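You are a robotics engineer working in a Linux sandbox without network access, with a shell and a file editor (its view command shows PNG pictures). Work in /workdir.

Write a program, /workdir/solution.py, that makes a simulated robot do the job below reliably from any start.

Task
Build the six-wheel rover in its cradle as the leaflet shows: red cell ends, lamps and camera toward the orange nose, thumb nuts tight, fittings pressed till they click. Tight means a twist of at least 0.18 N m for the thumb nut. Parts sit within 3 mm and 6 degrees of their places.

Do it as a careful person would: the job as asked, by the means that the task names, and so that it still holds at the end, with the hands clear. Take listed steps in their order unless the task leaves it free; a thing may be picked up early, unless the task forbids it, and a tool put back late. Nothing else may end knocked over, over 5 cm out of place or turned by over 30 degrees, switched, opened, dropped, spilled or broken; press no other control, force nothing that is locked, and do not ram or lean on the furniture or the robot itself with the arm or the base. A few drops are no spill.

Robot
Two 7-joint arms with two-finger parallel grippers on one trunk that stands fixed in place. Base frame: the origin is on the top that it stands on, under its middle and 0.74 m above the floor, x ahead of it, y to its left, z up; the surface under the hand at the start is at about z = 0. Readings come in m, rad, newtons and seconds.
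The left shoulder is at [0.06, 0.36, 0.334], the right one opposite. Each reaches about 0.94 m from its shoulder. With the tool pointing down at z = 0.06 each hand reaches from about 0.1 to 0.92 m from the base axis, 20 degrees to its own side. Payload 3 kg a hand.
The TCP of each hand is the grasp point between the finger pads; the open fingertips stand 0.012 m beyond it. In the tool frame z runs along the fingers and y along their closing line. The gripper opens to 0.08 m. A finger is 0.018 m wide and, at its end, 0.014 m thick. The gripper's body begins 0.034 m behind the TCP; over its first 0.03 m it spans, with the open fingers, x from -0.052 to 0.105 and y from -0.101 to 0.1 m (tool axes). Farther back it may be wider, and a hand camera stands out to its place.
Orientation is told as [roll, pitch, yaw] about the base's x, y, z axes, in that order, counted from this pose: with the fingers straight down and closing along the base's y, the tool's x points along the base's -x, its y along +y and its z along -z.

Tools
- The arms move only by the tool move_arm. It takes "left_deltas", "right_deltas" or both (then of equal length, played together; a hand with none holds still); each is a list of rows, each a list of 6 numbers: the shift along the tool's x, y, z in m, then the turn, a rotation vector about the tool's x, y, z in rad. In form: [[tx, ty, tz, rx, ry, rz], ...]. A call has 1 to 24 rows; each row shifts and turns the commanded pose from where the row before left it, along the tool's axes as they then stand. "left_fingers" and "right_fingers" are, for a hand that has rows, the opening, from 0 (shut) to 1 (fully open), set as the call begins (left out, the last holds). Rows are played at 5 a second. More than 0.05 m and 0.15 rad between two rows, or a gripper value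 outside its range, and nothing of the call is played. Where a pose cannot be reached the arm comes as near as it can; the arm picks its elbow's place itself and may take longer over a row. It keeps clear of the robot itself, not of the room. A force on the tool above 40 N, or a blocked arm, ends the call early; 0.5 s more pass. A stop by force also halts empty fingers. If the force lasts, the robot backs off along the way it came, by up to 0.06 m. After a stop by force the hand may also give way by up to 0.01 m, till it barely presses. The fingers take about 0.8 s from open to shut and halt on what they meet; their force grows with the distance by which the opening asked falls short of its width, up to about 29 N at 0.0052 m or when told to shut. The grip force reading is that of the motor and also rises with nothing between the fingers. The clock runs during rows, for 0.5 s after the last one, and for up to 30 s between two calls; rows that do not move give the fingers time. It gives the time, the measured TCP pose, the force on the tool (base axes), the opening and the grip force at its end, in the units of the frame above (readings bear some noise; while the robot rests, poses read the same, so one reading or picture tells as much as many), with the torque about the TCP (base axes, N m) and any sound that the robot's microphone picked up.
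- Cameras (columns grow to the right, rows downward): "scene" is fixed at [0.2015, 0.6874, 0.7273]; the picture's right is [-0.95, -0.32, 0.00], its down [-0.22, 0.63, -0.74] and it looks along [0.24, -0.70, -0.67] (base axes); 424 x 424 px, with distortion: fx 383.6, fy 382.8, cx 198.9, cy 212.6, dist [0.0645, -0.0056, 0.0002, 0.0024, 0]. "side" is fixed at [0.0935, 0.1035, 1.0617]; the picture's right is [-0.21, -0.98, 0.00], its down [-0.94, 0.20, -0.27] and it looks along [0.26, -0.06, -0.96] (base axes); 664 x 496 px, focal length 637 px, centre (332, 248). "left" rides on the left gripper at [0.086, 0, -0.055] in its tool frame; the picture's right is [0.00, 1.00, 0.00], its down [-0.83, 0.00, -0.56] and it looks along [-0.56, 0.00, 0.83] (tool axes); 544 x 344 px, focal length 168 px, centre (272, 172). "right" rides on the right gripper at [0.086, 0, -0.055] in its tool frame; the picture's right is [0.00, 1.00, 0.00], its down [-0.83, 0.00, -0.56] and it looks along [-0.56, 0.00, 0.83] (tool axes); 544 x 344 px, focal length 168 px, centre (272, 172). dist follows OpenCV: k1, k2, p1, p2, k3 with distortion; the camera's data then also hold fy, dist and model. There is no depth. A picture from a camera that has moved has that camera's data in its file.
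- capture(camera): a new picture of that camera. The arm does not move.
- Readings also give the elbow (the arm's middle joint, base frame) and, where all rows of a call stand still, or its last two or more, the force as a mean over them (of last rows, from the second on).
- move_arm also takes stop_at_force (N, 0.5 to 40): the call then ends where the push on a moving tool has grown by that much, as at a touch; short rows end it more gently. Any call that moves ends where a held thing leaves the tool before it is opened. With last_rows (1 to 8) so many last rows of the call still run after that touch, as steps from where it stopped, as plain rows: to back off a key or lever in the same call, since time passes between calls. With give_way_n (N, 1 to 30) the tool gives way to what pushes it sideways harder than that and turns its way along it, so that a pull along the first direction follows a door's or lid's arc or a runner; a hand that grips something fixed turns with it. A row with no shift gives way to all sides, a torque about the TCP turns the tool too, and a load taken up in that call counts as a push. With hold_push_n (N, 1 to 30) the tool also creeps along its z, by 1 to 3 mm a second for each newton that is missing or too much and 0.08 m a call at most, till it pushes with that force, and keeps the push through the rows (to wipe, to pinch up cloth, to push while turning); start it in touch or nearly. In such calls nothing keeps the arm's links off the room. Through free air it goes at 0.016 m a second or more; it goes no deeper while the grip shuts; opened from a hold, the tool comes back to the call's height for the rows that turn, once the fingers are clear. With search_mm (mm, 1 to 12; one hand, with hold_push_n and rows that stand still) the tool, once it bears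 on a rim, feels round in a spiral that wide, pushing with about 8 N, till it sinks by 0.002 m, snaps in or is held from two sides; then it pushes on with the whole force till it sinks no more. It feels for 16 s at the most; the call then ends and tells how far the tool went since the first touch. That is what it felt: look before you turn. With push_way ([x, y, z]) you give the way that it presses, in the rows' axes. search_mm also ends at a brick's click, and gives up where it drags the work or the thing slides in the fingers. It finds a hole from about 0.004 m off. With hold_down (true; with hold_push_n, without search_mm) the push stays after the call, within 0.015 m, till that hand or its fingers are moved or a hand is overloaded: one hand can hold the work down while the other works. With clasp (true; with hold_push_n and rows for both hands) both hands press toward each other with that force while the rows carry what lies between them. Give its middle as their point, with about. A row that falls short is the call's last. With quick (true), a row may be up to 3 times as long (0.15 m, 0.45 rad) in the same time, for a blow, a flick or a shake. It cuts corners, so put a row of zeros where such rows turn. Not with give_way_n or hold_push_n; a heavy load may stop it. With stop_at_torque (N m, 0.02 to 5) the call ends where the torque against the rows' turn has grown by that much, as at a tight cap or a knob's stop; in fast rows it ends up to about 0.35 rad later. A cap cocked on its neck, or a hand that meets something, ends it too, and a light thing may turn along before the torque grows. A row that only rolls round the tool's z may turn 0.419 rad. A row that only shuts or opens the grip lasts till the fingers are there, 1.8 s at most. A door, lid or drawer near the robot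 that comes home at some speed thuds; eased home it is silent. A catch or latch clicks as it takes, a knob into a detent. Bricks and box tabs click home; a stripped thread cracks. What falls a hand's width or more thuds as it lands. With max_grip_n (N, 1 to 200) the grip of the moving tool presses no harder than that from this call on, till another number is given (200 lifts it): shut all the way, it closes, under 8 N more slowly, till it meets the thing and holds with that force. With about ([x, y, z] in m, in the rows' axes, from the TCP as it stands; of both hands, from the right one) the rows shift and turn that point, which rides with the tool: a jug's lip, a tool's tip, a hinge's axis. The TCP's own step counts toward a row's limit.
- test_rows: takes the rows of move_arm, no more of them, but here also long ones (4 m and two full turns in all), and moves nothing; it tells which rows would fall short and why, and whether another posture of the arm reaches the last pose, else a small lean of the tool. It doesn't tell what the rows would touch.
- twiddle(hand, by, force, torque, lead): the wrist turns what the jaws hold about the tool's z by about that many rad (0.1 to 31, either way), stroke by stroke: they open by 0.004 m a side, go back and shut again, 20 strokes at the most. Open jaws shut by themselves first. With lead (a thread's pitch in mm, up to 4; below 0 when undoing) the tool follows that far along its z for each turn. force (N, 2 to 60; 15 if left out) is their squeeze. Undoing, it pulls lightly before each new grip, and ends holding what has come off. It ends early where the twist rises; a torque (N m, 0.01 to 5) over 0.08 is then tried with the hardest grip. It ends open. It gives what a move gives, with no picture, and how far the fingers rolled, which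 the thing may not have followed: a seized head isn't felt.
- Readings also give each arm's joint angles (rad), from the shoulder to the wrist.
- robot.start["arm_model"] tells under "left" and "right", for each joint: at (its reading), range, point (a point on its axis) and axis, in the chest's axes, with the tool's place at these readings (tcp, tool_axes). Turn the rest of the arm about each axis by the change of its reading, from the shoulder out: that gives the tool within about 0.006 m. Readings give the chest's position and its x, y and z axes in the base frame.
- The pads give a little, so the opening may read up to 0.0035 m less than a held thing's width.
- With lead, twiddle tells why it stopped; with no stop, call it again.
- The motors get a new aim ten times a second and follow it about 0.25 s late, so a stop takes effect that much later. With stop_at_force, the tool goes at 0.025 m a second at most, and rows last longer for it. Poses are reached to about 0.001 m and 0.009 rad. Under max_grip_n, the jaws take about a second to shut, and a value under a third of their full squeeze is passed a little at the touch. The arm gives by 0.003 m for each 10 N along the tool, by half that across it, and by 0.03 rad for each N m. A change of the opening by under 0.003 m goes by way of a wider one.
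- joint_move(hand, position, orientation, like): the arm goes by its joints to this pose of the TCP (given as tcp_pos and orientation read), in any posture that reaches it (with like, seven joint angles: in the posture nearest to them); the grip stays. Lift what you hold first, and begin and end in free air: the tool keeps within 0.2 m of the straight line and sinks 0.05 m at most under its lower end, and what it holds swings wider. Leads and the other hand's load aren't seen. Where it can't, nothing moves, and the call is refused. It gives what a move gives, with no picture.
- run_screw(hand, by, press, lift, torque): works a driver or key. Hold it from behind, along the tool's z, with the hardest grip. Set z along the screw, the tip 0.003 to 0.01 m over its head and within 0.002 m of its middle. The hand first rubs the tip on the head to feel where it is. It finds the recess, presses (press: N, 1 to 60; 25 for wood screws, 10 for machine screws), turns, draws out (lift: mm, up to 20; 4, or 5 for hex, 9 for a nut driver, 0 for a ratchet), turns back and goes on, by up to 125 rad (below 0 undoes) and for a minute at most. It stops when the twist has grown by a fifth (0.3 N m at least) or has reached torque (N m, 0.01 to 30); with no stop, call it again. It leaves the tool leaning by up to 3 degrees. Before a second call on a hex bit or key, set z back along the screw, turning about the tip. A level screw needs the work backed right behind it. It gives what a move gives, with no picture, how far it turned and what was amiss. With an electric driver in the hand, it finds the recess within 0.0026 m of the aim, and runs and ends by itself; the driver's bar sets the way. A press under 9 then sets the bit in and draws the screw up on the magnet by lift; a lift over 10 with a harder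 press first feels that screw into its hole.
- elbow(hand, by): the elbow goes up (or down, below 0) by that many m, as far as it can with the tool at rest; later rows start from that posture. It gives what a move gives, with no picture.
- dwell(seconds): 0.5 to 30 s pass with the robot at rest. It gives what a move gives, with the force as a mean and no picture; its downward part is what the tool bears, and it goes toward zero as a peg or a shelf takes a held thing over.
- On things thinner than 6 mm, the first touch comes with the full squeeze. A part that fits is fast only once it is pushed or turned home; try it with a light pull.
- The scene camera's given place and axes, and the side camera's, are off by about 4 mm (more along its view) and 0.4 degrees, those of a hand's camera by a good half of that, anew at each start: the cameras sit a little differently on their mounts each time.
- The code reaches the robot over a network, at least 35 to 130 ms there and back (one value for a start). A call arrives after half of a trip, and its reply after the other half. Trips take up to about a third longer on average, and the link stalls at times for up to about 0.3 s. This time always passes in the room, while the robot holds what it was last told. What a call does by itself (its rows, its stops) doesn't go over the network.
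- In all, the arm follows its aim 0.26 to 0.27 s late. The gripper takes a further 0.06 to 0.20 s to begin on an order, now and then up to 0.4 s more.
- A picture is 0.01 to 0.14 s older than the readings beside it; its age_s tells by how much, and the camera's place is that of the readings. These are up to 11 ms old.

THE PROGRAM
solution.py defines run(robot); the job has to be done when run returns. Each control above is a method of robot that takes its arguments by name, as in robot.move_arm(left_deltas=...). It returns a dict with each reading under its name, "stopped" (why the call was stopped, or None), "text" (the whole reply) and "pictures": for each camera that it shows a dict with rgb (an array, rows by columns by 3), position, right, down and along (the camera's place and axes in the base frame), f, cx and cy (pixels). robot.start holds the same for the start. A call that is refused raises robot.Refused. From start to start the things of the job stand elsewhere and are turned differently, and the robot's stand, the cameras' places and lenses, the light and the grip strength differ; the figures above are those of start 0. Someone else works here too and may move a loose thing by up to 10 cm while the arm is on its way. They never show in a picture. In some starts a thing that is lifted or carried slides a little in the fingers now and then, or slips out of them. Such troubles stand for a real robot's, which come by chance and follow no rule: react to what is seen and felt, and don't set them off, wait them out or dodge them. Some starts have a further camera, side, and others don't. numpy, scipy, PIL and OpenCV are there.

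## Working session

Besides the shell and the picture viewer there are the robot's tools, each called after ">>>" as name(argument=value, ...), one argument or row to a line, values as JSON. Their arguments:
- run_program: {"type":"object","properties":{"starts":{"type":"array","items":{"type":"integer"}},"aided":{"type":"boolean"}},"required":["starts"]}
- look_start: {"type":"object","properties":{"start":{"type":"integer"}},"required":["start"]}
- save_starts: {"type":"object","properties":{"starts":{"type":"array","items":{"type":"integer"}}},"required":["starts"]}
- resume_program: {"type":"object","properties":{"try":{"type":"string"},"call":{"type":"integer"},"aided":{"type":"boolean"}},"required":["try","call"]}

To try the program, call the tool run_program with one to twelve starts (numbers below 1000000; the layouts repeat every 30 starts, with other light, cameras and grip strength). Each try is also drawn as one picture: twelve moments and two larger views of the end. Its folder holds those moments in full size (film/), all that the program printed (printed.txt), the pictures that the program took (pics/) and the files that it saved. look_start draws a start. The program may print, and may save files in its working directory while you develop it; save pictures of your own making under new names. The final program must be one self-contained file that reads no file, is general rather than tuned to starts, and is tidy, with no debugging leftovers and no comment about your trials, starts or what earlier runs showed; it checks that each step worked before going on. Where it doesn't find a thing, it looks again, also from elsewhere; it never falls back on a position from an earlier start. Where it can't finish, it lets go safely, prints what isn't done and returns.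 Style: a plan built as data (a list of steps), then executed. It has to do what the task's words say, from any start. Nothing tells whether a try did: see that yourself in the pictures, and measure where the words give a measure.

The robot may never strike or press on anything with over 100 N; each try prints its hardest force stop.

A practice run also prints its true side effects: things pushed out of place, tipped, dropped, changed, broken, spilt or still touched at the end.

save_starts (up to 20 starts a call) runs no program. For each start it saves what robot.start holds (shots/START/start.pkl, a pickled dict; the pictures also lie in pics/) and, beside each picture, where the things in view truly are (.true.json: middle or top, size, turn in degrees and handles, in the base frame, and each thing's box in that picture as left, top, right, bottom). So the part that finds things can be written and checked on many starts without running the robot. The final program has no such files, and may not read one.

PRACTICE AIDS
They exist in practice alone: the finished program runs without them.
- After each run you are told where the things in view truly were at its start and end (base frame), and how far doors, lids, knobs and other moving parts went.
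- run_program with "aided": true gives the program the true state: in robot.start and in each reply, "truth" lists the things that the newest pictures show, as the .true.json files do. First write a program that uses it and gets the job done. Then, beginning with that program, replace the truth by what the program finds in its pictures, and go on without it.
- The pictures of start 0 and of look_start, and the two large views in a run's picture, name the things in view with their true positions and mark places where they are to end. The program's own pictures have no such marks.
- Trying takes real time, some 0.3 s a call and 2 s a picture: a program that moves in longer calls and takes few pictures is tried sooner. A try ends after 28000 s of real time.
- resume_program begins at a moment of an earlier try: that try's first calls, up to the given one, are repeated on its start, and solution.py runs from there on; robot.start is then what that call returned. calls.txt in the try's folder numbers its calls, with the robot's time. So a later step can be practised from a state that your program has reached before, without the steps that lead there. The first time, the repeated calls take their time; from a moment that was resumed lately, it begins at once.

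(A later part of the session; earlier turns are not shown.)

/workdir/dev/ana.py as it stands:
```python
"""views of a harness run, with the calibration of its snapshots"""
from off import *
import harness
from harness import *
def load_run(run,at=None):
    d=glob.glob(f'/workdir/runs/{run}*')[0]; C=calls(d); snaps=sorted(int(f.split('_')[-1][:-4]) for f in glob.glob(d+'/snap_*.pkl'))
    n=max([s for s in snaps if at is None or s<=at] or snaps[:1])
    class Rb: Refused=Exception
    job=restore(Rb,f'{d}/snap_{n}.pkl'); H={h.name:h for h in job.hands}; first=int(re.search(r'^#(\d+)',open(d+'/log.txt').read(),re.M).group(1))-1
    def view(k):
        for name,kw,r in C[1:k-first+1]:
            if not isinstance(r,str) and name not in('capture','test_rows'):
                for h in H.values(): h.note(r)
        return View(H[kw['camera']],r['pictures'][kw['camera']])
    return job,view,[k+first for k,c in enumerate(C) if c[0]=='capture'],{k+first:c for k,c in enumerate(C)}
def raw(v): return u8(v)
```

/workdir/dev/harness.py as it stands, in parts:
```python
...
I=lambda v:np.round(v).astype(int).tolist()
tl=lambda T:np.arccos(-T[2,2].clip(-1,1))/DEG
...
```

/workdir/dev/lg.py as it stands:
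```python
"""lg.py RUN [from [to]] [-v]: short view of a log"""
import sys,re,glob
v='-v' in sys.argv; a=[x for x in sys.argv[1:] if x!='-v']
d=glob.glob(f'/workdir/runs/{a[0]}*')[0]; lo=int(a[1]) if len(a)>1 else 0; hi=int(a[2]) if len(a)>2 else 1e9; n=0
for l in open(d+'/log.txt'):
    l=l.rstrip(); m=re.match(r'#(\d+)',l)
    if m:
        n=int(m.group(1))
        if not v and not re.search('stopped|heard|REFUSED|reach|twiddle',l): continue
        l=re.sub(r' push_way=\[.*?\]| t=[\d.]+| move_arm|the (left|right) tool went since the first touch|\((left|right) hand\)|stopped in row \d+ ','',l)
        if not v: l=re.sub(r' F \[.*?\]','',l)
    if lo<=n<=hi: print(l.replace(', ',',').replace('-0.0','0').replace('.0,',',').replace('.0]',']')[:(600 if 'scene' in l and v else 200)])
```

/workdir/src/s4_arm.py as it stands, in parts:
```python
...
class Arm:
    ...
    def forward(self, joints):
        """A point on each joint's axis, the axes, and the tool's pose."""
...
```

```bash
cd /workdir; cat src/s8_finding.py src/s3_vision.py
```

```text
from s7_kinds import *  # SECTION

# ======================================================================================
# Finding the parts.  A pose is judged by how much better its colours explain the
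# pictures than what is known to be there already.
# ======================================================================================

FULL_MARK = 100     # of a pixel that has the part's colour and not the background's
CONVINCING = 0.5    # merit of a guess


def colour_misfits(logs):
    """For each colour and pixel, by how much that colour fits worse than the best one."""
    costs = np.empty((len(PALETTE) + 1,) + logs.shape[:2], np.float32)
    for cost, (rgb, *spreads) in zip(costs, PALETTE.values()):
        mean = np.log(rgb)
        strength, brightness = unit(mean - mean.mean() + [0.01, 0, -0.01]), np.full(3, 1 / 3)
        paling = 0.3 * np.linalg.norm(mean - mean.mean()) * brightness
        axes = np.array([brightness, strength + paling, np.cross(unit([1, 1, 1]), strength)]) / np.array(spreads)[:, None]
        off = cv2.transform(logs, np.c_[axes, -axes @ mean])
        cost[:] = 4.5 * cv2.log(1 + cv2.transform(off * off, np.full((1, 3), 1 / 6))) + 0.6 * np.log(spreads).sum()
    costs[-1] = costs[:-1].min(0)
    return ((costs - costs[-1]) * (FULL_MARK / 2.5)).clip(0, 2 * FULL_MARK).astype(np.uint8)


class Sight:
    """A picture beside what is known to be in it."""

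    def __init__(self, view, bodies):
        self.view, self.to_camera = view, inv(view.camera)
        self.cover = np.zeros(view.free.shape, np.float32)
        self.expected = np.full(view.free.shape, len(COLOURS), np.uint8)
        self.add(bodies)

    def add(self, bodies):
        view = self.view
        nearness, index = view.draw(bodies)
        nearer = nearness > self.cover
        self.cover[nearer] = nearness[nearer]
        self.expected[nearer] = colour_numbers([s for body in bodies for s in body.shape.solids])[index[nearer]]
        if view.misfits is None:
            logs = np.log(view.rgb + np.float32(4))
            plain = view.free & np.isin(self.expected, [COLOURS.index(c) for c in ('grey', 'table', 'wood', 'teal', 'cream')])
            nominal = np.log([rgb for rgb, *_ in PALETTE.values()])
            light = np.median(logs[plain][::5] - nominal[self.expected[plain][::5]], 0) if plain.any() else np.zeros(3)
            view.misfits = colour_misfits(logs - light.astype(np.float32))
        border = cv2.morphologyEx(self.expected, cv2.MORPH_GRADIENT, np.ones((3, 3), np.uint8)) > 0
        self.unexplained = np.take_along_axis(view.misfits, self.expected[None], 0)[0].clip(0, FULL_MARK) * ~border

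    def marks(self, colours, v, u):
        return (self.unexplained[v, u].astype(np.int16) - self.view.misfits[colours, v, u]).clip(-FULL_MARK) / np.float32(FULL_MARK)

    def spot(self, points):
        """For points in the camera's frame: row, column, depth, and whether nothing hides them."""
        pixels, depth = self.view.pixels(points)
        u = (pixels[..., 0] + 0.5).clip(0, self.view.width - 1).astype(np.intp)
        v = (pixels[..., 1] + 0.5).clip(0, self.view.height - 1).astype(np.intp)
        return v, u, depth, self.view.free[v, u] & (self.cover[v, u] * (depth - 3) < 1) & (depth > 20)

    def shows(self, point, radius):
        """How well the picture shows a ball at the point: the share that is in sight over the distance."""
        around = point + radius * 0.7 * DIRECTIONS[:100:3]
        return self.spot(apply(self.to_camera, around))[3].mean() / np.linalg.norm(self.view.camera[:3, 3] - point)

    def score(self, kind, poses):
        """For each pose, the sum of the marks over the pixels that the part would show in, and their number."""
        points, colours, shown = kind.samples
        seen_from = (self.to_camera @ poses).astype(np.float32)
        eyes = inv(seen_from)[:, :3, 3] - kind.middle
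        v, u, depth, visible = self.spot(apply(seen_from, points))
        areas = shown[(eyes @ DIRECTIONS.T).argmax(1)] * visible * (self.view.focal / depth.clip(20)) ** 2
        return np.array([(areas * self.marks(colours, v, u)).sum(1), areas.sum(1)])

    def favours(self, kind, a, b):
        """The marks for pose a less those for pose b, over the pixels in which the two differ."""
        (near_a, in_a), (near_b, in_b) = (self.view.draw([Body(kind.shape, place)]) for place in (a, b))
        colours = np.r_[colour_numbers(kind.solids), len(COLOURS) + 1]
        differ = cv2.erode((colours[in_a] != colours[in_b]).view(np.uint8), np.ones((2, 2), np.uint8)) > 0
        differ &= self.view.free & (self.cover < np.maximum(near_a, near_b))
        for_a, for_b = (self.marks(colours[index[differ & (index >= 0)]], *np.nonzero(differ & (index >= 0))).sum()
                        for index in (in_a, in_b))
        return for_a - for_b

    def belies(self, part):
        """Whether the part should show plainly, and other colours show in its place."""
        points, colours, shown = part.kind.samples
        seen_from = self.to_camera @ part.place
        v, u, depth, visible = self.spot(apply(seen_from, points))
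        areas = shown[(DIRECTIONS @ (inv(seen_from)[:3, 3] - part.kind.middle)).argmax()] * (colours < len(COLOURS))
        pixels = areas * visible * (self.view.focal / depth.clip(20)) ** 2
        plain = pixels.sum() > 70 and (areas * visible).sum() > 0.6 * areas.sum()
        return plain and np.average(self.view.misfits[colours, v, u].clip(0, FULL_MARK), weights=pixels) > 0.7 * FULL_MARK

    def tally(self, kind, place):
        """Sums over the pixels that the part would show in, most of them colour by colour."""
        nearness, index = self.view.draw([Body(kind.shape, place)])
        outline = (index >= 0) & self.view.free
        v, u = np.nonzero(outline & (self.cover * (1 - 3 * nearness) < nearness))
        colours = colour_numbers(kind.solids)[index[v, u]]
        marks, misfits = self.marks(colours, v, u), self.view.misfits[colours, v, u].clip(0, FULL_MARK) / FULL_MARK
        inner, outer = (cv2.dilate((index >= 0).view(np.uint8), np.ones((n, n), np.uint8)) for n in (3, 9))
        around = self.marks(kind.shares.argmax(), *np.nonzero((outer > inner) & self.view.free)).clip(0)
        return dict(areas=np.bincount(colours, None, len(COLOURS) + 1), misfits=np.bincount(colours, misfits, len(COLOURS) + 1),
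                    marks=marks.sum(), gains=marks.clip(0).sum(), outline=outline.sum(), around=len(around), spill=around.sum())


@dataclass
class Guess:
    """A pose that a part may have."""
    kind: Kind
    place: np.ndarray
    score: float        # by which guesses from the same pictures are ranked
    match: float        # how well the colours fit, 0 to 1
    support: float      # the share of its edges that were found
    lead: float = 0.0   # by how many pixels it beats the same outline the other way round

    @property
    def merit(self):
        return self.match * self.support


class Finder:
    """Finds parts in some pictures, lying on the given ground."""

    def __init__(self, sights, ground):
        self.sights, self.ground, self.random = sights, ground, np.random.default_rng(0)

    def likely_spots(self, kind, low, high, count):
        """Places between two corners at which the pictures show the kind's colours."""
        grid = np.stack(np.meshgrid(*(np.arange(a, b, 4.0) for a, b in zip(low, high)), [0], indexing='ij'), -1)[:, :, 0]
        grid[..., 2] = self.ground.at(grid)
        present, size, seen = np.nonzero(kind.shares)[0], max(4, int(kind.radius / 3)), 0
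        for height in (8, 20, 32):
            marks, weights = 0, 1e-3
            for sight in self.sights:
                v, u, depth, visible = sight.spot(apply(sight.to_camera, grid + height * Z))
                marks = marks + sight.marks(present[:, None, None], v, u).clip(-0.4) * visible / depth
                weights = weights + visible / depth
            seen = np.maximum(seen, ndimage.uniform_filter((marks / weights).clip(0), (1, size, size)))
        merit = (seen ** 0.5 * kind.shares[present, None, None] ** 0.3).sum(0) * (grid[..., 2] < 100)
        grid[..., 2] += min(0.55 * kind.radius, 22)
        spots = []
        for i, j in sorted(np.argwhere((merit == ndimage.maximum_filter(merit, size + 2)) & (merit > 0)), key=lambda ij: -merit[tuple(ij)]):
            if len(spots) < count and all(np.linalg.norm(grid[i, j] - spot) > 15 for spot in spots):
                spots.append(grid[i, j])
        return spots

    def sights_of(self, point, radius, count=5):
        ranked = sorted(((sight.shows(point, radius), k) for k, sight in enumerate(self.sights)), reverse=True)
        return [self.sights[k] for quality, k in ranked[:count] if quality > 0]

    def climb(self, kind, poses, sights, shift, turn, rounds, keep):
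        """The best of the poses, each bettered by random steps that grow smaller, and their scores."""
        def judge(candidates):
            candidates = self.ground.lowered(candidates, kind.feet)
            marks, area = sum(sight.score(kind, candidates) for sight in sights)
            return candidates, marks - kind.oddness(candidates) * area

        poses, scores = judge(poses)
        turn = turn * min(1, 45 / kind.radius)
        for k in range(rounds):
            best = np.argsort(-scores)[:max(3, round(keep * 0.8 ** k))]
            poses, scores, n = poses[best], scores[best], len(best) * 14
            steps = self.random.normal(size=(n, 6)) * (self.random.random((n, 6)) < (0.7, 0.7, 0, 0.35, 0.35, 0.6)) * 0.78 ** k
            parents = np.repeat(poses, 14, 0)
            middles = parents[:, :3, :3] @ kind.middle + parents[:, :3, 3]
            children, marks = judge(pose(middles + steps[:, :3] * shift, rot(steps[:, 3:] * turn)) @ pose(-middles) @ parents)
            fittest = marks.reshape(-1, 14).argmax(1) + 14 * np.arange(len(best))
            better = marks[fittest] > scores
            poses[better], scores[better] = children[fittest[better]], marks[fittest[better]]
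        return poses[np.argsort(-scores)], np.sort(scores)[::-1]

    def rough(self, kind, spot, sights):
        """Good poses near the spot, of all ways to lie, and their scores."""
        ways = [rot(Z * yaw) @ up_to_z(up) for up in kind.rests for yaw in np.arange(24) * np.pi / 12]
        ways = np.resize(ways, (max(2 * len(ways), 450), 3, 3))
        ways = np.r_[ways, Rotation.random(100, self.random).as_matrix()]
        middles = spot + self.random.normal(size=(len(ways), 3)) * 0.25 * kind.radius
        return self.climb(kind, pose(middles - ways @ kind.marker, ways), sights, 0.15 * kind.radius, 0.2, 9, 24)

    def judged(self, kind, place, sights, support, doubt=0.0):
        tallies = [sight.tally(kind, place) for sight in sights]
        sums = {key: sum(tally[key] for tally in tallies) for key in tallies[0]}
        area, main = max(sums['areas'].sum(), 1), kind.shares > 0.15
        tests = [1.3 - 1.3 * (sums['misfits'] / (sums['areas'] + 0.05 * area)).max(),   # each colour is the right one
                 0.5 + (3 * sums['areas'][:-1][main] / area / kind.shares[main]).min(),     # no main colour is turned away
                 5 * sums['gains'] / area,                                              # it explains something new
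                 1.3 - 1.5 * sums['spill'] / max(sums['around'], 1),                    # its colour ends where it ends
                 2 * area / max(sums['outline'], 1)]                                    # it is not hidden
        score = sums['marks'] + (0.3 * support - kind.oddness(place) - doubt) * area
        return Guess(kind, place, score, np.clip(tests, 0, 1).prod(), support)

    def polish(self, kind, place, sights):
        """The guess that the edges in the pictures make of a pose that is nearly right."""
        def fitted(start, lift, lean, reaches):
            lowest = kind.feet[np.argsort(kind.feet @ start[2, :3])[:4]].mean(0)
            belief = stiffness_at(inv(start) @ pose(apply(start, lowest)), (6, 6, lift), (lean, lean, 8))
            return fit_edges(Body(kind.shape, start), [s.view for s in sights], [s.cover for s in sights], belief, reaches)

        place, _ = fitted(self.ground.lowered(place[None], kind.feet)[0], 2, 8, (4, 3, 2))
        as_seen, at_rest = self.ground.lowered(place[None], kind.feet)[0], self.ground.toppled(place[None], kind.feet, kind.balance)[0]
        unsteady = gap(as_seen, at_rest)[1] > 0.08
        place, support = fitted(at_rest, 0.3, 2, (3, 2, 1.5, 1.5))
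        guesses = [self.judged(kind, place, sights, support)]
        if unsteady:
            place, support = fitted(as_seen, 0.3, 8, (2, 1.5, 1.5))
            guesses.append(self.judged(kind, place, sights, support, doubt=0.03))
        return max(guesses, key=lambda guess: guess.score)

    def best_way_round(self, kind, poses, sights):
        """The best guess among the poses and the other ways round of the first of them."""
        finalists = []
        for place in self.climb(kind, np.r_[poses, poses[0] @ kind.look_alikes], sights, 2.0, 0.1, 5, 28)[0]:
            if len(finalists) < 4 and all(kind.apart(place, other)[1] > 0.5 for other in finalists):
                finalists.append(place)
        best = max((self.polish(kind, place, sights) for place in finalists), key=lambda guess: guess.score)
        for last in (False, True):
            leads = [sum(sight.favours(kind, best.place, best.place @ flip) for sight in sights) for flip in kind.flips]
            best.lead = min(leads, default=np.inf)
            if best.lead >= 0 or last:
                return best
            best = self.polish(kind, best.place @ kind.flips[np.argmin(leads)], sights)

    def search(self, kind, low, high, others=(), count=6):
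        """The best guess between two corners, or None.  Other kinds that share its colours may win its spot."""
        tries, best = [], None
        for spot in self.likely_spots(kind, low, high, count):
            sights = self.sights_of(spot, kind.radius)
            if sights:
                poses, scores = self.rough(kind, spot, sights)
                area = sum(sight.score(kind, poses[:1])[1, 0] for sight in sights)
                tries.append((scores[0] / (area + 300), scores[0], poses, sights))
        rivals = [k for k in dict.fromkeys(others) if k is not kind and np.minimum(k.shares, kind.shares).sum() > 0.2]
        for _, score, poses, sights in sorted(tries, key=lambda t: -t[0])[:3]:
            guesses = [self.best_way_round(kind, poses, sights)]
            for rival in rivals:
                rival_poses, scores = self.rough(rival, apply(poses[0], kind.marker), sights)
                if scores[0] > 0.9 * score:
                    guesses.append(self.best_way_round(rival, rival_poses, sights))
            guess = max(guesses, key=lambda g: g.score)
            best = guess if best is None or guess.merit > best.merit else best
            if best.merit > CONVINCING:
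                break
        return best
from s2_models import *  # SECTION

# ======================================================================================
# Pictures: drawing what is expected in them, and measuring a thing's pose by its edges.
# ======================================================================================


@dataclass(eq=False)
class Body:
    """A shape at a place in the world."""
    shape: Shape
    place: np.ndarray


def camera_pose(picture):
    axes = np.stack([picture['right'], picture['down'], picture['along']], 1)
    return pose(1000 * np.array(picture['position']), rot(rotvec(axes)))


class View:
    """One picture of a hand's camera."""

    def __init__(self, hand, picture):
        self.hand, self.opening = hand, hand.opening
        self.rgb = np.ascontiguousarray(picture['rgb'])
        self.height, self.width = self.rgb.shape[:2]
        self.focal, self.centre = picture['f'], np.array([picture['cx'], picture['cy']]) - 0.5
        self.reported = shifted(camera_pose(picture), -hand.camera_bias)
        self.free, self.misfits = self.clear_of_gripper(), None

    @property
    def camera(self):
        return self.hand.base @ self.reported @ self.hand.mount_error

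    @property
    def eye(self):
        return self.camera[:3, 3]

    @property
    def tool(self):
        return self.hand.base @ self.reported @ inv(self.hand.mount)

    def clear_of_gripper(self):
        gripper = Shape(finger_solids(self.opening) + palm_solids()[:2])
        _, index = self.draw([Body(gripper, self.tool)])
        free = cv2.erode((index < 0).astype(np.uint8), np.ones((7, 7), np.uint8), borderValue=0)
        return free > 0

    def pixels(self, points):
        """Pixels and depths of points given in the camera's frame."""
        depth = np.maximum(points[..., 2], 1e-3)
        return points[..., :2] / depth[..., None] * self.focal + self.centre, depth

    def project(self, points):
        return self.pixels(apply(inv(self.camera), points))

    def rays(self, pixels):
        return unit(np.c_[(pixels - self.centre) / self.focal, np.ones(len(pixels))])

    def read(self, image, pixels):
        """The image's values at the pixels; those outside it read its border."""
        u, v = np.moveaxis(np.rint(pixels).clip(0, [self.width - 1, self.height - 1]).astype(np.intp), -1, 0)
        return image[v, u]

    def draw(self, bodies):
        """Inverse depth and the number of the nearest solid (-1: none) at every pixel."""
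        nearness = np.zeros((self.height, self.width), np.float32)
        index = np.full(nearness.shape, -1, np.int16)
        xs = ((np.arange(self.width) - self.centre[0]) / self.focal).astype(np.float32)
        ys = ((np.arange(self.height) - self.centre[1]) / self.focal).astype(np.float32)[:, None]
        numbers = itertools.count()
        for body in bodies:
            shape, eye = body.shape, inv(body.place) @ self.camera
            corners, depths = self.pixels(apply(inv(eye), shape.corners))
            boxes = np.c_[corners.min(1), corners.max(1) + 2].clip(0, [self.width, self.height] * 2).astype(int)
            boxes[depths.min(1) < 1] = 0, 0, self.width, self.height
            room = shape.offsets - shape.normals @ eye[:3, 3]
            slopes = (shape.normals @ eye[:3, :3] / np.where(room == 0, 1e-6, room)[..., None]).astype(np.float32)
            for solid, (u0, v0, u1, v1), planes, sides, depth, number in zip(shape.solids, boxes, slopes, room, depths, numbers):
                if u0 >= u1 or v0 >= v1 or depth.max() < 1 or sides.min() >= 0:
                    continue
                entry, leave = np.inf, np.float32(0)
                for (a, b, c), side in zip(planes[:None if solid.is_round else 6], sides):
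                    w = a * xs[u0:u1] + (b * ys[v0:v1] + c)
                    entry, leave = (np.minimum(entry, w), leave) if side < 0 else (entry, np.maximum(leave, w))
                hit = (entry > leave) & (entry > nearness[v0:v1, u0:u1])
                nearness[v0:v1, u0:u1][hit], index[v0:v1, u0:u1][hit] = entry[hit], number
        return nearness, index

    def edges_of(self, body, cover, spacing):
        """The body's edges that should show: points, tangents (in its frame) and weights.

        cover is the inverse depth of whatever else may stand in front of it."""
        shape, eye = body.shape, inv(body.place) @ self.camera
        origin = eye[:3, 3]
        step = spacing * np.linalg.norm(origin - shape.centres, axis=1).clip(60).mean() / self.focal
        points, tangents, owner = shape.outline(origin, step)
        pixels, depth = self.pixels(apply(inv(eye), points))
        keep = np.nonzero((depth > 20) & self.read(self.free, pixels) & (self.read(cover, pixels) * (depth - 4) < 1))[0]
        away = points[keep] - origin
        keep = keep[shape.cast(origin, unit(away))[0] > np.linalg.norm(away, axis=1) - 0.8]
        points, tangents, owner, pixels = points[keep], tangents[keep], owner[keep], pixels[keep]
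        across = self.across(inv(eye), points, tangents)
        sides = [shape.cast(origin, self.rays(pixels + s * across) @ eye[:3, :3].T)[1:] for s in (-2.5, -1.2, 1.2, 2.5)]
        colours = np.array([s.colour for s in shape.solids] + ['none'])
        far_a, near_a, near_b, far_b = (colours[solid] for solid, _ in sides)
        crease = (sides[1][1] * sides[2][1]).sum(1) < 0.5
        keep = (((sides[1][0] == owner) | (sides[2][0] == owner)) & ((near_a != near_b) | crease)
                & (far_a == near_a) & (far_b == near_b))
        return points[keep], tangents[keep], np.where(near_a != near_b, 1.0, 0.5)[keep]

    def across(self, to_camera, points, tangents):
        along = unit(self.pixels(apply(to_camera, points + 0.1 * tangents))[0] - self.pixels(apply(to_camera, points))[0])
        return np.c_[-along[:, 1], along[:, 0]]

    def edge_rows(self, to_camera, edges, reach):
        """For each edge point: how it moves with the camera's seat (6) and with the thing (6), how far off
        the picture's edge lies, how clear that is, and its weight."""
        points, tangents, weights = edges
        seen = apply(to_camera, points)
        (pixels, depth), across = self.pixels(seen), self.across(to_camera, points, tangents)
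        slope = np.c_[across, -(across * seen[:, :2]).sum(1) / depth] * (self.focal / depth)[:, None]
        own = slope @ to_camera[:3, :3]
        miss, clear = self.nearest_edge(pixels, across, reach)
        return np.c_[-slope, np.cross(slope, seen), own, np.cross(points, own), miss, clear, weights]

    def nearest_edge(self, pixels, across, reach):
        """How far across from each pixel the picture has an edge, and how clear that edge is (0 to 1)."""
        steps = np.arange(-reach - 1.5, reach + 1.6, 0.5)
        grid = pixels[:, None] + steps[:, None] * across[:, None]
        profile = 0
        for aside in (-0.8, 0, 0.8):
            at = (grid + aside * np.c_[across[:, 1], -across[:, 0]][:, None]).astype(np.float32)
            profile = profile + cv2.remap(self.rgb, at[..., 0], at[..., 1], cv2.INTER_CUBIC) / 3
        profile = profile.clip(1, 255)
        level = profile.mean((1, 2), keepdims=True)
        light = level * (profile / level) ** 2.2 / 2.2
        slope, steps = np.linalg.norm(light[:, 4:] - light[:, :-4], axis=2), steps[2:-2]
        peak = (slope[:, 1:-1] > slope[:, 2:]) & (slope[:, 1:-1] >= slope[:, :-2])
        merit = peak * slope[:, 1:-1] ** 0.7 * np.exp(-0.5 * (steps[1:-1] / (0.6 * reach)) ** 2)
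        row, best = np.arange(len(pixels)), merit.argmax(1) + 1
        a, b, c = (slope[row, best + k] for k in (-1, 0, 1))
        return (steps[best] + 0.25 * (a - c) / np.minimum(a - 2 * b + c, -1e-6),
                (merit.max(1) > 0) * np.clip((b - 4) / 20, 0, 1))


def stiffness(shift, turn):
    """The weight of a belief that a pose is right within so many mm and degrees."""
    return np.diag(1 / np.r_[np.broadcast_to(shift, 3), np.broadcast_to(turn, 3) * DEG] ** 2)


def stiffness_at(pivot, shift, turn):
    """The same for a belief about a frame that is fixed to the thing at the pivot."""
    r, p = pivot[:3, :3].T, pivot[:3, 3]
    to_pivot = np.block([[r, -r @ np.cross(np.eye(3), p)], [np.zeros((3, 3)), r]])
    return to_pivot.T @ stiffness(shift, turn) @ to_pivot


def robust_step(rows, prior, drift, reach):
    """The correction that fits most of the measured edges, and the share of them that it fits."""
    jacobian, (miss, clear, weights) = rows[:, :-3], rows[:, -3:].T
    step = np.zeros(len(prior))
    for width in (0.8, 0.6, 0.4, 0.3, 0.3):
        w = clear * weights / (1 + ((miss - jacobian @ step) / (width * reach)) ** 2) ** 2
        step = np.linalg.solve(jacobian.T @ (jacobian * w[:, None]) + prior, jacobian.T @ (w * miss) - prior @ drift)
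    return step, np.average((np.abs(miss - jacobian @ step) < 0.7) * np.minimum(1, 4 * clear), weights=weights)


def fit_edges(body, views, covers, belief, reaches=(4, 3, 2, 1.5), spacing=2.0):
    """The body's place that best matches the pictures' edges, and the share of its edges that were found."""
    place, support, edges, drawn_at = body.place, 0.0, None, None
    for reach in reaches:
        if drawn_at is None or np.any(np.array(gap(drawn_at, place)) > (2, 0.06)):
            edges, drawn_at = [v.edges_of(Body(body.shape, place), c, spacing) for v, c in zip(views, covers)], place
        rows = [v.edge_rows(inv(v.camera) @ place, e, reach)[:, 6:] for v, e in zip(views, edges) if len(e[0])]
        if not rows:
            break
        step, support = robust_step(np.concatenate(rows), belief, untwist(inv(body.place) @ place), reach)
        place = place @ twist(step)
    return place, support


def calibrate(hand, views, shape):
    """Corrects the seat of the hand's camera, and the hand's idea of the world, from pictures of the shape
    that stands at the world's origin.  Returns the share of edges that were found."""
    prior = linalg.block_diag(stiffness(5, 0.4), stiffness((20, 20, 0.001), (0.001, 0.001, 5)))
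    for k, reach in enumerate((8, 8, 6, 6, 4, 4, 3, 3, 2, 2, 1.5, 1.5)):
        if k % 4 == 0:
            edges = [v.edges_of(Body(shape, pose()), np.zeros(v.free.shape), 3) for v in views]
        rows = [v.edge_rows(inv(v.camera), e, reach) for v, e in zip(views, edges) if len(e[0])]
        step, support = robust_step(np.concatenate(rows), prior, np.r_[untwist(hand.mount_error), np.zeros(6)], reach)
        hand.mount_error, hand.base = hand.mount_error @ twist(step[:6]), inv(twist(step[6:])) @ hand.base
    return support
```

```bash
cd /workdir; python dev/lg.py 024_start11 130 300 | cut -c1-170 | head -120
```

```text
  fit fitted sup 0.68 [0.8,0.2,0.2,-1,0.6,0.2]
  fit fitted sup 0.82 [-0.7,-0.1,2.7,-0.3,0.7,0.4]
  fit measure_rover sup 0.61 [0,-0.8,0,0,0,0.1]
#135 left=1 stop_at_force=8.0 -> [413.1,119.4,101.3] op 0.0 : the held thing left the tool; the commanded pose is now the measured one
!! In step 3,blue wheel at x = -70 mm: the left hand was stopped: stopped in row 1 (left hand): the held thing left the tool; the commanded pose is now the measured one.
== #135 step 3,blue wheel at x = -70 mm cpu 41
  lose blue wheel [354,79,38] unload
  scene + [('blue wheel',[-70,47,48])] missing []
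#143 joint_move REFUSED it found no way there; nothing moved
#145 joint_move REFUSED it found no way there; nothing moved
#146 joint_move REFUSED it found no way there; nothing moved
!! Going on without that: the left arm cannot get there: it found no way there; nothing moved
#147 joint_move REFUSED it found no way there; nothing moved
#149 joint_move REFUSED it found no way there; nothing moved
#151 joint_move REFUSED it found no way there; nothing moved
!! Going on without that: the left arm cannot get there: it found no way there; nothing moved
  guess blue wheel [349,-85,39] up [ 0.15 02  0.99] m 1.00 s 0.80 lead 818
> shove blue wheel left c=16.88 tilt 0 w=0.0 g=[12,138,2] at [268,-64,28] up [ 0.15 02  0.99] [-67,28,0]
#155 joint_move REFUSED it found no way there; nothing moved
#156 joint_move REFUSED it found no way there; nothing moved
#157 joint_move REFUSED it found no way there; nothing moved
!! In step 3,blue wheel at x = -70 mm: the left arm cannot get there: it found no way there; nothing moved.
== #157 step 3,blue wheel at x = -70 mm cpu 46
#158 joint_move REFUSED it found no way there; nothing moved
#159 joint_move REFUSED it found no way there; nothing moved
#160 joint_move REFUSED it found no way there; nothing moved
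!! Going on without that: the left arm cannot get there: it found no way there; nothing moved
#163 joint_move REFUSED it found no way there; nothing moved
#165 joint_move REFUSED it found no way there; nothing moved
#166 joint_move REFUSED it found no way there; nothing moved
!! Going on without that: the left arm cannot get there: it found no way there; nothing moved
  guess blue wheel [348,-85,39] up [0.16 0.   0.99] m 1.00 s 0.79 lead 614
> shove blue wheel left c=16.92 tilt 0 w=0.0 g=[11,138,0] at [268,-63,27] up [0.16 0.   0.99] [-67,28,0]
#170 joint_move REFUSED it found no way there; nothing moved
#172 joint_move REFUSED it found no way there; nothing moved
#174 joint_move REFUSED it found no way there; nothing moved
!! In step 3,blue wheel at x = -70 mm: the left arm cannot get there: it found no way there; nothing moved.
== #174 step 3,blue wheel at x = -70 mm cpu 50
  guess blue wheel [348,-85,39] up [0.16 0.   0.99] m 1.00 s 0.79 lead 617
> shove blue wheel left c=17.08 tilt 40 w=0.0 g=[13,151,3] at [268,-64,27] up [0.16 0.   0.99] [-67,28,0]
#185 left=3 stop_at_force=5.0 -> [233.8,-360.7,50.5] op 0.0 : force
== #187 step 3,blue wheel at x = -70 mm cpu 53
  guess blue wheel [348,-85,39] up [0.17 0.   0.99] m 1.00 s 0.82 lead 613
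> shove blue wheel left c=17.16 tilt 0 w=0.0 g=[-28,137,7] at [293,-141,27] up [0.17 0.   0.99] [-67,-28,0]
#196 joint_move REFUSED it found no way there; nothing moved
#197 joint_move REFUSED it found no way there; nothing moved
#198 joint_move REFUSED it found no way there; nothing moved
!! In step 3,blue wheel at x = -70 mm: the left arm cannot get there: it found no way there; nothing moved.
== #198 step 3,blue wheel at x = -70 mm cpu 57
  guess blue wheel [348,-85,39] up [0.16 0.   0.99] m 1.00 s 0.80 lead 611
> shove blue wheel left c=17.28 tilt 40 w=0.0 g=[-134,-11,27] at [290,-105,27] up [0.16 0.   0.99] [-51,-51,0]
#209 left=3 stop_at_force=5.0 -> [307.7,-360.4,48.4] op 0.0 : force
== #211 step 3,blue wheel at x = -70 mm cpu 60
  guess blue wheel [349,-85,39] up [ 0.16 01  0.99] m 1.00 s 0.79 lead 664
> shove blue wheel right c=17.31 tilt 40 w=0.0 g=[10,138,5] at [268,-63,28] up [ 0.16 01  0.99] [-67,28,0]
#218 joint_move  -> [199.4,659.9,380] op 0.0 heard: thud,thud
== #223 step 3,blue wheel at x = -70 mm cpu 64
  lose blue wheel [280,-64,39] review
  lose camera [255,93,21] review
  lose lamp bar [56,-99,19] review
  lose canister [209,14,26] review
  lose deck [36,132,36] review
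  lose yellow wheel [-225,-118,39] review
  lose yellow wheel [-326,-94,38] review
  lose yellow wheel [-203,-37,39] review
  lose mast [180,150,55] review
  lose bumper [-165,67,19] review
  lose whip [-221,144,48] review
  lose blue wheel [-70,47,48] review
  scene + [('deck',[248,177,130]),('blue wheel',[150,-145,34]),('whip',[30,-131,16]),('lamp bar',[102,-19,56]),('canister',[220,122,163]),('bumper',[-165,67,19])] missing
  lose blue wheel [150,-145,34] review
  lose whip [30,-131,16] review
  lose lamp bar [102,-19,56] review
  lose canister [220,122,163] review
  scene + [('blue wheel',[149,-149,27]),('lamp bar',[171,-209,15])] missing ['blue wheel','yellow wheel','yellow wheel','yellow wheel','camera','mast','canister','whip']
  lose solar panel [317,205,16] review
  scene + [] missing ['blue wheel','yellow wheel','yellow wheel','yellow wheel','solar panel','camera','mast','canister','whip']
  lose thumb nut [-323,112,17] review
  lose thumb nut [-350,-1,17] review
  lose bumper [-165,67,19] review
  lose lamp bar [171,-209,15] review
  scene + [('yellow wheel',[-419,-203,26]),('blue wheel',[-287,31,46]),('camera',[-264,-42,37]),('mast',[-309,128,24]),('lamp bar',[-294,-141,20]),('canister',[-346,-23,4
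  lose deck [248,177,130] review
  lose mast [-309,128,24] review
  scene + [('deck',[-509,198,146])] missing ['yellow wheel','yellow wheel','solar panel','thumb nut','thumb nut','mast','bumper','whip']
  scene + [('whip',[40,-112,34]),('solar panel',[292,201,18]),('mast',[265,-373,34]),('bumper',[-127,93,33])] missing ['yellow wheel','yellow wheel','thumb nut','thumb nu
  lose whip [40,-112,34] review
  lose bumper [-127,93,33] review
  scene + [('bumper',[-368,31,25]),('whip',[-588,-129,29])] missing ['yellow wheel','yellow wheel','thumb nut','thumb nut']
  lose mast [265,-373,34] review
  lose bumper [-368,31,25] review
  scene + [] missing ['yellow wheel','yellow wheel','thumb nut','thumb nut','mast','bumper']
```

```bash
cd /workdir; python dev/lg.py 024_start11 211 224 -v | cut -c1-200 | grep -v "lose\|scene"; python dev/lg.py 024_start11 140 157 -v | cut -c1-200 | grep "^#"
```

```text
#211 left=1 stop_at_force=16.0 -> [308.6,-361,78.8] F [-0.1,1.8,0.4] op 0.0
== #211 step 3,blue wheel at x = -70 mm cpu 60
#212 left=1 -> [309.3,-361.2,92] F [0,-0.1,0.1] op 0.0
#213 joint_move  -> [262.1,-240.2,120.3] F [0,-0.4,-0.7] op 0.0
#214 pic 55 left
#215 joint_move  -> [262.5,-251.2,126.8] F [0.3,-0.1,0.1] op 0.0
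#216 pic 56 left
  guess blue wheel [349,-85,39] up [ 0.16 01  0.99] m 1.00 s 0.79 lead 664
> shove blue wheel right c=17.31 tilt 40 w=0.0 g=[10,138,5] at [268,-63,28] up [ 0.16 01  0.99] [-67,28,0]
#217 right=1 f=0.0 -> [199.6,-660,379.4] F [0,0.9,-0.3] op 0.0
#218 joint_move  -> [199.4,659.9,380] F [-0.1,0.3,-0.3] op 0.0 heard: thud,thud
#219 joint_move  -> [243,-349,97.3] F [0.5,-0.3,0.5] op 0.0
#220 right=1 stop_at_force=8.0 -> [242.4,-349.5,61.8] F [0.3,-0.5,0.7] op 0.0
#221 right=3 stop_at_force=5.0 -> [270,-283.1,33] F [0,0.1,0.8] op 0.0
#222 right=1 -> [269.4,-284.7,32.9] F [-0.5,1.1,0.2] op 0.0
#223 right=1 stop_at_force=16.0 -> [269.1,-284.9,62.2] F [-1,0.3,-0.7] op 0.0
== #223 step 3,blue wheel at x = -70 mm cpu 64
#224 right=5 -> [357.2,-272.1,93.7] F [-0.6,0.4,0.1] op 0.0
#140 pic 44 left
#141 joint_move  -> [256.1,-238.3,120.9] F [-0.2,-0.4,0] op 0.0
#142 pic 45 left
#143 joint_move REFUSED it found no way there; nothing moved
#144 joint_move  -> [302.2,-275.2,106.4] F [0.3,-0.7,0.2] op 0.0
#145 joint_move REFUSED it found no way there; nothing moved
#146 joint_move REFUSED it found no way there; nothing moved
#147 joint_move REFUSED it found no way there; nothing moved
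#148 joint_move  -> [285.4,-279.2,118.7] F [0.1,0.3,0] op 0.0
#149 joint_move REFUSED it found no way there; nothing moved
#150 joint_move  -> [276.4,-283.7,127.1] F [0.2,0.6,0.5] op 0.0
#151 joint_move REFUSED it found no way there; nothing moved
#152 joint_move  -> [256.6,-282,137.9] F [1.2,0.1,-0.2] op 0.0
#153 pic 46 left
#154 left=1 f=0.0 -> [256.5,-281.9,137.7] F [0.2,0.4,0] op 0.0
#155 joint_move REFUSED it found no way there; nothing moved
#156 joint_move REFUSED it found no way there; nothing moved
#157 joint_move REFUSED it found no way there; nothing moved
```

```bash
cd /workdir; python dev/lg.py 024_start14 200 345 -v | cut -c1-180 | grep -v "fit \|capture" | head -150
```

```text
#200 right=1 stop_at_force=8.0 -> [287.8,30,120.8] F [-0.4,0.3,-0.6] op 19.3
#201 pic 59 right
#202 right=1 stop_at_force=8.0 -> [288.2,31.2,96] F [0.4,-0.8,-0.5] op 19.3
#203 pic 60 right
> insert from [-0.3 -0.4 14. ]
#204 right=2 stop_at_force=7.0 -> [288.4,30.9,89.6] F [0,-0.4,-0.7] op 19.3 : force
  rel [ 0.  -0.2  7.6] F [ 0.4 -0.  -0.7] T [ 0.02 -0.   -0.  ]
#205 right=5 hold_push_n=20.0 search_mm=4 -> [288.2,30.9,82.9] F [0.7,-0.6,1.1] op 19.3 : [0002,0002,0007] | heard: snap | : it sank and bears again,or is held from two sides; the 
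  rel [ 0.  -0.4  0.9] F [0.6 0.7 1.1] T [05  0.    0.01]
#206 right=1 f=0.45 -> [288.2,30.9,82.8] F [0.3,0.4,0.3] op 36.1
#207 right=2 stop_at_force=8.0 -> [287.8,30.3,127.8] F [-0.5,0.2,-1] op 36.1
#208 pic 61 right
!! Done: step 4,yellow wheel at x = 70 mm.
== #208 step 4,yellow wheel at x = -70 mm cpu 48
#209 joint_move REFUSED it found no way there; nothing moved
#210 joint_move  -> [308.9,200.5,140.3] F [-0.3,-0.2,0.5] op 36.1
#211 joint_move REFUSED it found no way there; nothing moved
#212 joint_move REFUSED it found no way there; nothing moved
!! Going on without that: the right arm cannot get there: it found no way there; nothing moved
#213 joint_move  -> [326.9,238,114.9] F [-0.2,-0.8,-0.8] op 36.1
#214 joint_move  -> [345.5,275.6,93] F [-0.4,-0.6,-0.4] op 36.1
#215 pic 62 right
#216 joint_move REFUSED it found no way there; nothing moved
#217 joint_move  -> [315.9,282.5,101.9] F [0.1,0.7,-0.9] op 36.1
#218 joint_move REFUSED it found no way there; nothing moved
#219 joint_move REFUSED it found no way there; nothing moved
!! Going on without that: the right arm cannot get there: it found no way there; nothing moved
#220 joint_move  -> [327,275.1,118.9] F [0,1.1,-0.9] op 36.1
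#221 joint_move  -> [272.1,270.6,128.3] F [-1,0.6,0] op 36.1
#222 pic 63 right
  guess yellow wheel [-218,-76,38] up [-0.15  0.01  0.99] m 0.96 s 0.82 lead 564
> take yellow wheel right c=0.86 tilt 9 w=18.0 g=[20,26,40] at [-211,-67,27] up [-0.15  0.01  0.99]
#223 right=1 f=0.45 -> [272.9,271.5,128.1] F [0.1,0.3,0.8] op 36.1
#224 joint_move REFUSED it found no way there; nothing moved
#225 joint_move  -> [307.5,298.7,105] F [-1,-0.4,-0.3] op 36.1
#226 joint_move REFUSED it found no way there; nothing moved
#227 joint_move  -> [314,312.4,107.5] F [-0.3,0.2,-0.5] op 36.1
#228 joint_move REFUSED it found no way there; nothing moved
!! In step 4,yellow wheel at x = -70 mm: the right arm cannot get there: it found no way there; nothing moved.
== #228 step 4,yellow wheel at x = -70 mm cpu 49
#229 joint_move  -> [345.7,274.7,118.9] F [-1.5,0,-0.5] op 36.1
#230 joint_move  -> [346.8,275.6,92.7] F [0.3,0.2,0.2] op 36.1
#231 pic 64 right
#232 joint_move  -> [353.3,255.5,141] F [-0.2,-0.4,0.2] op 36.1
#233 joint_move  -> [273,271.9,126.7] F [0.4,-0.1,0.1] op 36.1
#234 pic 65 right
  guess yellow wheel [-218,-76,38] up [-0.16  0.01  0.99] m 0.97 s 0.78 lead 548
> take yellow wheel right c=1.10 tilt 9 w=56.7 g=[0,26,20] at [-210,-67,27] up [-0.16  0.01  0.99]
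#235 right=1 f=0.934 -> [273.4,271.9,126.7] F [0.3,-0.4,0.4] op 75.1
#236 joint_move REFUSED it found no way there; nothing moved
#237 joint_move  -> [295.8,296,98] F [0.5,0.9,0] op 75.1
#238 joint_move REFUSED it found no way there; nothing moved
#239 joint_move  -> [296.9,307,100.1] F [0.1,0.2,0.3] op 75.1
#240 joint_move REFUSED it found no way there; nothing moved
!! In step 4,yellow wheel at x = -70 mm: the right arm cannot get there: it found no way there; nothing moved.
== #240 step 4,yellow wheel at x = -70 mm cpu 50
#241 joint_move  -> [335.9,276.2,119.1] F [0.1,-0.7,0] op 75.1
#242 joint_move  -> [346.3,276.6,93] F [-0.1,-1,0] op 75.1
#243 pic 66 right
#244 joint_move  -> [352.9,256.2,142.3] F [0.1,-0.1,0.3] op 75.1
#245 joint_move  -> [273.3,271.8,126.7] F [-0.4,0.2,-0.8] op 75.1
#246 pic 67 right
  guess yellow wheel [-218,-76,38] up [-0.15  0.    0.99] m 0.96 s 0.81 lead 569
> take yellow wheel right c=1.66 tilt 19 w=18.0 g=[1,26,45] at [-210,-67,27] up [-0.15  0.    0.99]
#247 right=1 f=0.45 -> [273.4,271.8,126.6] F [0.2,0.6,0.1] op 36.4
#248 joint_move REFUSED it found no way there; nothing moved
#249 joint_move  -> [316,308.8,95.9] F [-0.1,-0.5,0.4] op 36.4
#250 joint_move REFUSED it found no way there; nothing moved
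#251 joint_move  -> [323.5,322.4,97.3] F [0.2,0.7,-0.2] op 36.4
#252 joint_move REFUSED it found no way there; nothing moved
!! In step 4,yellow wheel at x = -70 mm: the right arm cannot get there: it found no way there; nothing moved.
== #252 step 4,yellow wheel at x = -70 mm cpu 51
#253 joint_move  -> [343,285.3,120.8] F [-0.1,-0.5,-0.3] op 36.4
#254 joint_move  -> [346.3,276.1,92.9] F [-0.4,-0.3,0.4] op 36.4
#255 pic 68 right
#256 joint_move  -> [353.8,254.1,141.8] F [-0.4,-0.4,0.2] op 36.4
#257 joint_move  -> [273.4,271,127.5] F [0,0.1,0] op 36.4
#258 pic 69 right
  guess yellow wheel [-218,-76,38] up [-0.15  0.01  0.99] m 0.96 s 0.79 lead 551
> take yellow wheel right c=1.71 tilt 22 w=56.8 g=[0,23,20] at [-211,-67,27] up [-0.15  0.01  0.99]
#259 right=1 f=0.935 -> [273.4,271.7,127.4] F [-0.2,-0.3,0.4] op 74.9
#260 joint_move  -> [309.8,300.5,117.8] F [0.3,-0.8,0.2] op 74.9
#261 joint_move REFUSED it found no way there; nothing moved
#262 joint_move  -> [292.4,315.6,106.8] F [0.6,-0.1,0.1] op 74.9
#263 joint_move REFUSED it found no way there; nothing moved
#264 joint_move  -> [283.4,321.1,102.7] F [-0.5,-0.7,-0.2] op 74.9
#265 joint_move REFUSED it found no way there; nothing moved
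!! In step 4,yellow wheel at x = -70 mm: the right arm cannot get there: it found no way there; nothing moved.
== #265 step 4,yellow wheel at x = -70 mm cpu 52
#266 joint_move  -> [353.2,381.5,92.8] F [-0.1,-0.1,-0.5] op 74.9
#267 pic 70 right
#268 joint_move  -> [348,393.3,119.2] F [0.8,-0.4,0.7] op 74.9
#269 joint_move REFUSED it found no way there; nothing moved
#270 joint_move  -> [327.5,387.5,108.6] F [-0.5,0.3,0.8] op 74.9
#271 joint_move REFUSED it found no way there; nothing moved
#272 joint_move REFUSED it found no way there; nothing moved
!! Going on without that: the right arm cannot get there: it found no way there; nothing moved
#273 right=1 -> [327.4,387.1,113.8] F [0.5,0.4,0.2] op 74.9
#274 joint_move  -> [321.1,400.1,124.8] F [-0.3,-0.1,0.2] op 74.9
#275 pic 71 right
  guess yellow wheel [-323,-67,35] up [-0.44  0.33  0.84] m 1.00 s 0.74 lead 272
> take yellow wheel left c=1.99 tilt 22 w=18.0 g=[-24,26,36] at [-321,-58,22] up [-0.44  0.33  0.84]
#276 left=1 f=0.45 -> [200.3,660.2,379.9] F [0.1,-0.1,0.3] op 36.2
#277 joint_move  -> [546,-161.1,342.9] F [0,0.2,0.3] op 74.9
#278 joint_move  -> [199.5,-660.2,380.1] F [0.7,0.9,-0.7] op 74.9
#279 joint_move  -> [292.4,411.8,113.6] F [0.7,-0.3,-1.1] op 36.2
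#280 pic 72 left
#281 left=2 stop_at_force=5.0 -> [283.7,413.2,71.2] F [-0.5,0.3,0] op 36.2
#282 left=1 f=0.0 -> [283.2,414,71.2] F [0.3,-0.1,0.4] op 19.3
#283 left=1 stop_at_force=16.0 -> [282.8,413,96.2] F [0.8,0.2,-0.4] op 19.3
> offer left c=0.98 tilt 40 w=18.0 g=[-23,26,37] at [-70,-35,36] up [0. 0. 1.]
#284 left=1 -> [284.7,412.5,138.5] F [-0.1,0,-1.1] op 19.3
#285 joint_move  -> [288.4,146.9,132.2] F [-0.1,0.2,-0.5] op 19.3
#286 left=1 stop_at_force=8.0 -> [287,148.4,113.3] F [-0.5,-0.4,-1.5] op 19.3
#287 pic 73 left
#288 left=1 stop_at_force=8.0 -> [287.9,148.2,86] F [1.2,0.1,-0.1] op 19.3
#289 pic 74 left
#290 left=1 stop_at_force=8.0 -> [288.1,145.7,85.5] F [-0.1,0.3,-1.3] op 19.3
#291 pic 75 left
> insert from [ 0.7 -0.4 14.2]
#292 left=2 stop_at_force=7.0 -> [288.9,147,79] F [0.1,0.1,-0.2] op 19.3 : force
  rel [-0.6  0.4  7.7] F [-0.1  0.1 -0.2] T [ 0.01 01  0.  ]
#293 left=5 hold_push_n=20.0 search_mm=4 -> [288.1,147.1,72.4] F [1,-0.3,2.5] op 19.3 : [0008,0.0002,0008] | heard: snap | : it sank and bears again,or is held from two sides; the 
  rel [-0.7 -0.4  1.1] F [0.3 1.  2.5] T [09 02  0.02]
#294 left=1 f=0.45 -> [287.9,147.2,72.2] F [0,0.3,-0.1] op 36.5
#295 left=2 stop_at_force=8.0 -> [287.9,133.4,112.3] F [0.7,0.2,-0.7] op 36.5
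#296 pic 76 left
!! Done: step 4,yellow wheel at x = -70 mm.
== #296 step 4,yellow wheel at x = 0 mm cpu 54
#297 joint_move  -> [324.1,198,117.8] F [0.5,-0.2,-0.8] op 36.5
#298 joint_move  -> [347.5,275.6,92.6] F [0.6,0.7,0.6] op 36.5
#299 pic 77 left
#300 joint_move  -> [333.3,304.3,121.5] F [-0.3,-0.4,0.2] op 36.5
#301 joint_move  -> [314.7,341.2,126.8] F [-0.2,0,-0.7] op 36.5
#302 pic 78 left
  guess yellow wheel [-218,-76,39] up [-0.14  0.    0.99] m 0.96 s 0.83 lead 559
> take yellow wheel left c=1.10 tilt 22 w=33.6 g=[0,-14,22] at [-210,-67,28] up [-0.14  0.    0.99]
#303 left=1 f=0.645 -> [314.6,341.2,126.7] F [0.2,1.1,-0.5] op 51.0
#304 joint_move  -> [304.8,304.7,97.7] F [0.2,0.6,-0.9] op 51.0
#305 left=1 -> [303.9,304.6,93.6] F [-1.1,-0.2,-0.3] op 51.0
#306 pic 79 left
#307 left=2 stop_at_force=5.0 -> [295.2,306.2,48.2] F [-0.1,0.2,-0.2] op 51.0
#308 left=1 f=0.0 -> [295.3,306.1,48.2] F [-0.4,-0.3,0.7] op 33.4
#309 left=1 stop_at_force=16.0 -> [296.1,305.5,73.8] F [0.2,0.4,-1] op 33.4
> offer left c=0.38 tilt 20 w=33.6 g=[0,-13,21] at [0,-35,36] up [0. 0. 1.]
#310 left=1 -> [297.9,304.9,115.7] F [0,0.1,-0.4] op 33.4
#311 joint_move  -> [332.9,155.4,132.6] F [0.6,0.6,0.3] op 33.4
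#312 joint_move  -> [328,100.2,115.9] F [0.1,0.2,-0.9] op 33.4
#313 left=1 -> [326.8,99,96.8] F [0,-0.7,-0.4] op 33.4
#314 pic 80 left
```

```bash
cd /workdir; ls runs/024_start11 runs/024_start11/film | head -60 | tr '\n' ' '; grep -n "^ *21[5-9]\|^ *22[0-1]" runs/024_start11/calls.txt | cut -c1-260; cat > dev/t31.py <<'E'
from ana import *
job,view,pics,C=load_run('024_start11',211)
for k in (213,215,218,219):
    name,kw,r=C[k]; print(k,name,{a:np.round(b,2) if not isinstance(b,str) else b for a,b in kw.items()}); print('   ',r['time_s'],np.round(r['left_joint angles'],2),np.round(r['right_joint angles'],2), r['text'][-200:])
h=job.hands[0]
a,b=np.array(C[215][2]['left_joint angles']),np.array(C[218][2]['left_joint angles'])
P,_,T=h.arm.forward(np.linspace(a,b,11))
for p,t in zip(P,T): print(I(t[:3,3]),'tilt %.0f'%tl(t),'elbow',I(p[3]),'wrist',I(p[5]))
E
cd dev; python t31.py
```

```text
runs/024_start11: calls.pkl calls.txt film film.png log.txt pics printed.txt snap_1007.pkl snap_119.pkl snap_135.pkl snap_157.pkl snap_174.pkl snap_187.pkl snap_198.pkl snap_211.pkl snap_223.pkl snap_301.pkl snap_389.pkl snap_47.pkl snap_474.pkl snap_556.pkl snap_633.pkl snap_710.pkl snap_76.pkl snap_785.pkl snap_813.pkl snap_832.pkl snap_859.pkl snap_933.pkl snap_97.pkl solution.py  runs/024_start11/film: 00_0s.png 01_48s.png 02_135s.png 03_195s.png 04_306s.png 05_483s.png 06_746s.png 07_985s.png 08_1224s.png 09_1434s.png 10_1787s.png 11_2185s.png 215:215 427.1 s joint_move
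216:216 427.1 s capture
217:217 428.9 s joint_move
218:218 429.0 s capture
219:219 430.8 s joint_move
220:220 430.9 s capture
221:221 432.7 s joint_move
213 joint_move {'hand': 'left', 'position': array([ 0.26, -0.24,  0.12]), 'like': array([ 0.81,  0.52,  0.4 ,  2.16, -0.18,  0.13, -3.42]), 'orientation': array([0.  , 0.4 , 1.56])}
    332.2 [ 0.77  0.53  0.44  2.16 -0.25  0.13 -3.37] [-1.1  -0.73 -0.03  2.61 -0.02  1.26 -0.12] .098, -0.728, -0.031, 2.608, -0.019, 1.26, -0.115]
right_elbow: [-0.0086, -0.2281, 0.6258]
chest position: [0.0001, -0.0, 0.3339]
chest axes: [[1.0, 0.0001, 0.0], [-0.0001, 1.0, 0.0], [0.0, 0.0, 1.0]]
215 joint_move {'hand': 'left', 'position': array([ 0.26, -0.25,  0.13]), 'like': array([ 0.65,  0.63,  0.54,  2.23, -0.18, -0.26, -0.38]), 'orientation': array([-0.  , -0.7 , -1.58])}
    337.2 [ 0.65  0.63  0.55  2.23 -0.15 -0.26 -0.41] [-1.1  -0.73 -0.03  2.61 -0.02  1.26 -0.12] es: [-1.098, -0.726, -0.031, 2.608, -0.019, 1.26, -0.115]
right_elbow: [-0.0086, -0.2281, 0.6258]
chest position: [0.0001, -0.0, 0.3339]
chest axes: [[1.0, 0.0, 0.0], [0.0, 1.0, 0.0], [0.0, 0.0, 1.0]]
218 joint_move {'hand': 'left', 'position': array([0.2 , 0.66, 0.38]), 'like': array([-1.13, -0.73,  0.  ,  2.6 , -0.  ,  1.26, -0.13]), 'orientation': array([0., 0., 1.])}
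    346.1 [-1.1  -0.72 -0.03  2.6  -0.02  1.26 -0.11] [-1.1  -0.73 -0.03  2.61 -0.02  1.26 -0.12] 31, 2.608, -0.019, 1.26, -0.115]
right_elbow: [-0.0086, -0.2281, 0.6258]
chest position: [0.0001, -0.0, 0.3339]
chest axes: [[1.0, 0.0001, 0.0], [-0.0001, 1.0, 0.0], [0.0, 0.0, 1.0]]
heard: thud, thud
219 joint_move {'hand': 'right', 'position': array([ 0.24, -0.35,  0.1 ]), 'like': array([-0.1 , -0.1 ,  0.  ,  2.95,  0.23,  0.98,  0.1 ]), 'orientation': array([-0.  ,  0.7 , -0.39])}
    348.5 [-1.1  -0.72 -0.03  2.6  -0.02  1.26 -0.11] [-0.1  -0.09  0.01  2.94  0.23  0.98  0.1 ] : [-0.103, -0.094, 0.01, 2.944, 0.23, 0.981, 0.103]
right_elbow: [0.1116, -0.3623, 0.6541]
chest position: [0.0001, -0.0, 0.3339]
chest axes: [[1.0, 0.0001, 0.0], [-0.0001, 1.0, 0.0], [0.0, 0.0, 1.0]]
[263, -251, 126] tilt 40 elbow [227, 178, 548] wrist [229, -56, 233]
[394, -173, 145] tilt 33 elbow [232, 227, 578] wrist [319, -2, 271]
[500, -64, 169] tilt 28 elbow [222, 273, 604] wrist [390, 71, 312]
[571, 67, 197] tilt 23 elbow [200, 312, 625] wrist [438, 158, 353]
[603, 207, 227] tilt 19 elbow [167, 339, 642] wrist [459, 252, 395]
[594, 344, 259] tilt 16 elbow [128, 354, 653] wrist [454, 345, 435]
[549, 465, 290] tilt 13 elbow [87, 353, 659] wrist [424, 429, 474]
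[477, 561, 319] tilt 10 elbow [48, 339, 660] wrist [374, 498, 509]
[387, 626, 344] tilt 7 elbow [17, 311, 654] wrist [309, 548, 540]
[291, 658, 364] tilt 4 elbow [-3, 274, 642] wrist [236, 576, 566]
[200, 660, 380] tilt 0 elbow [-10, 230, 625] wrist [161, 582, 587]
```

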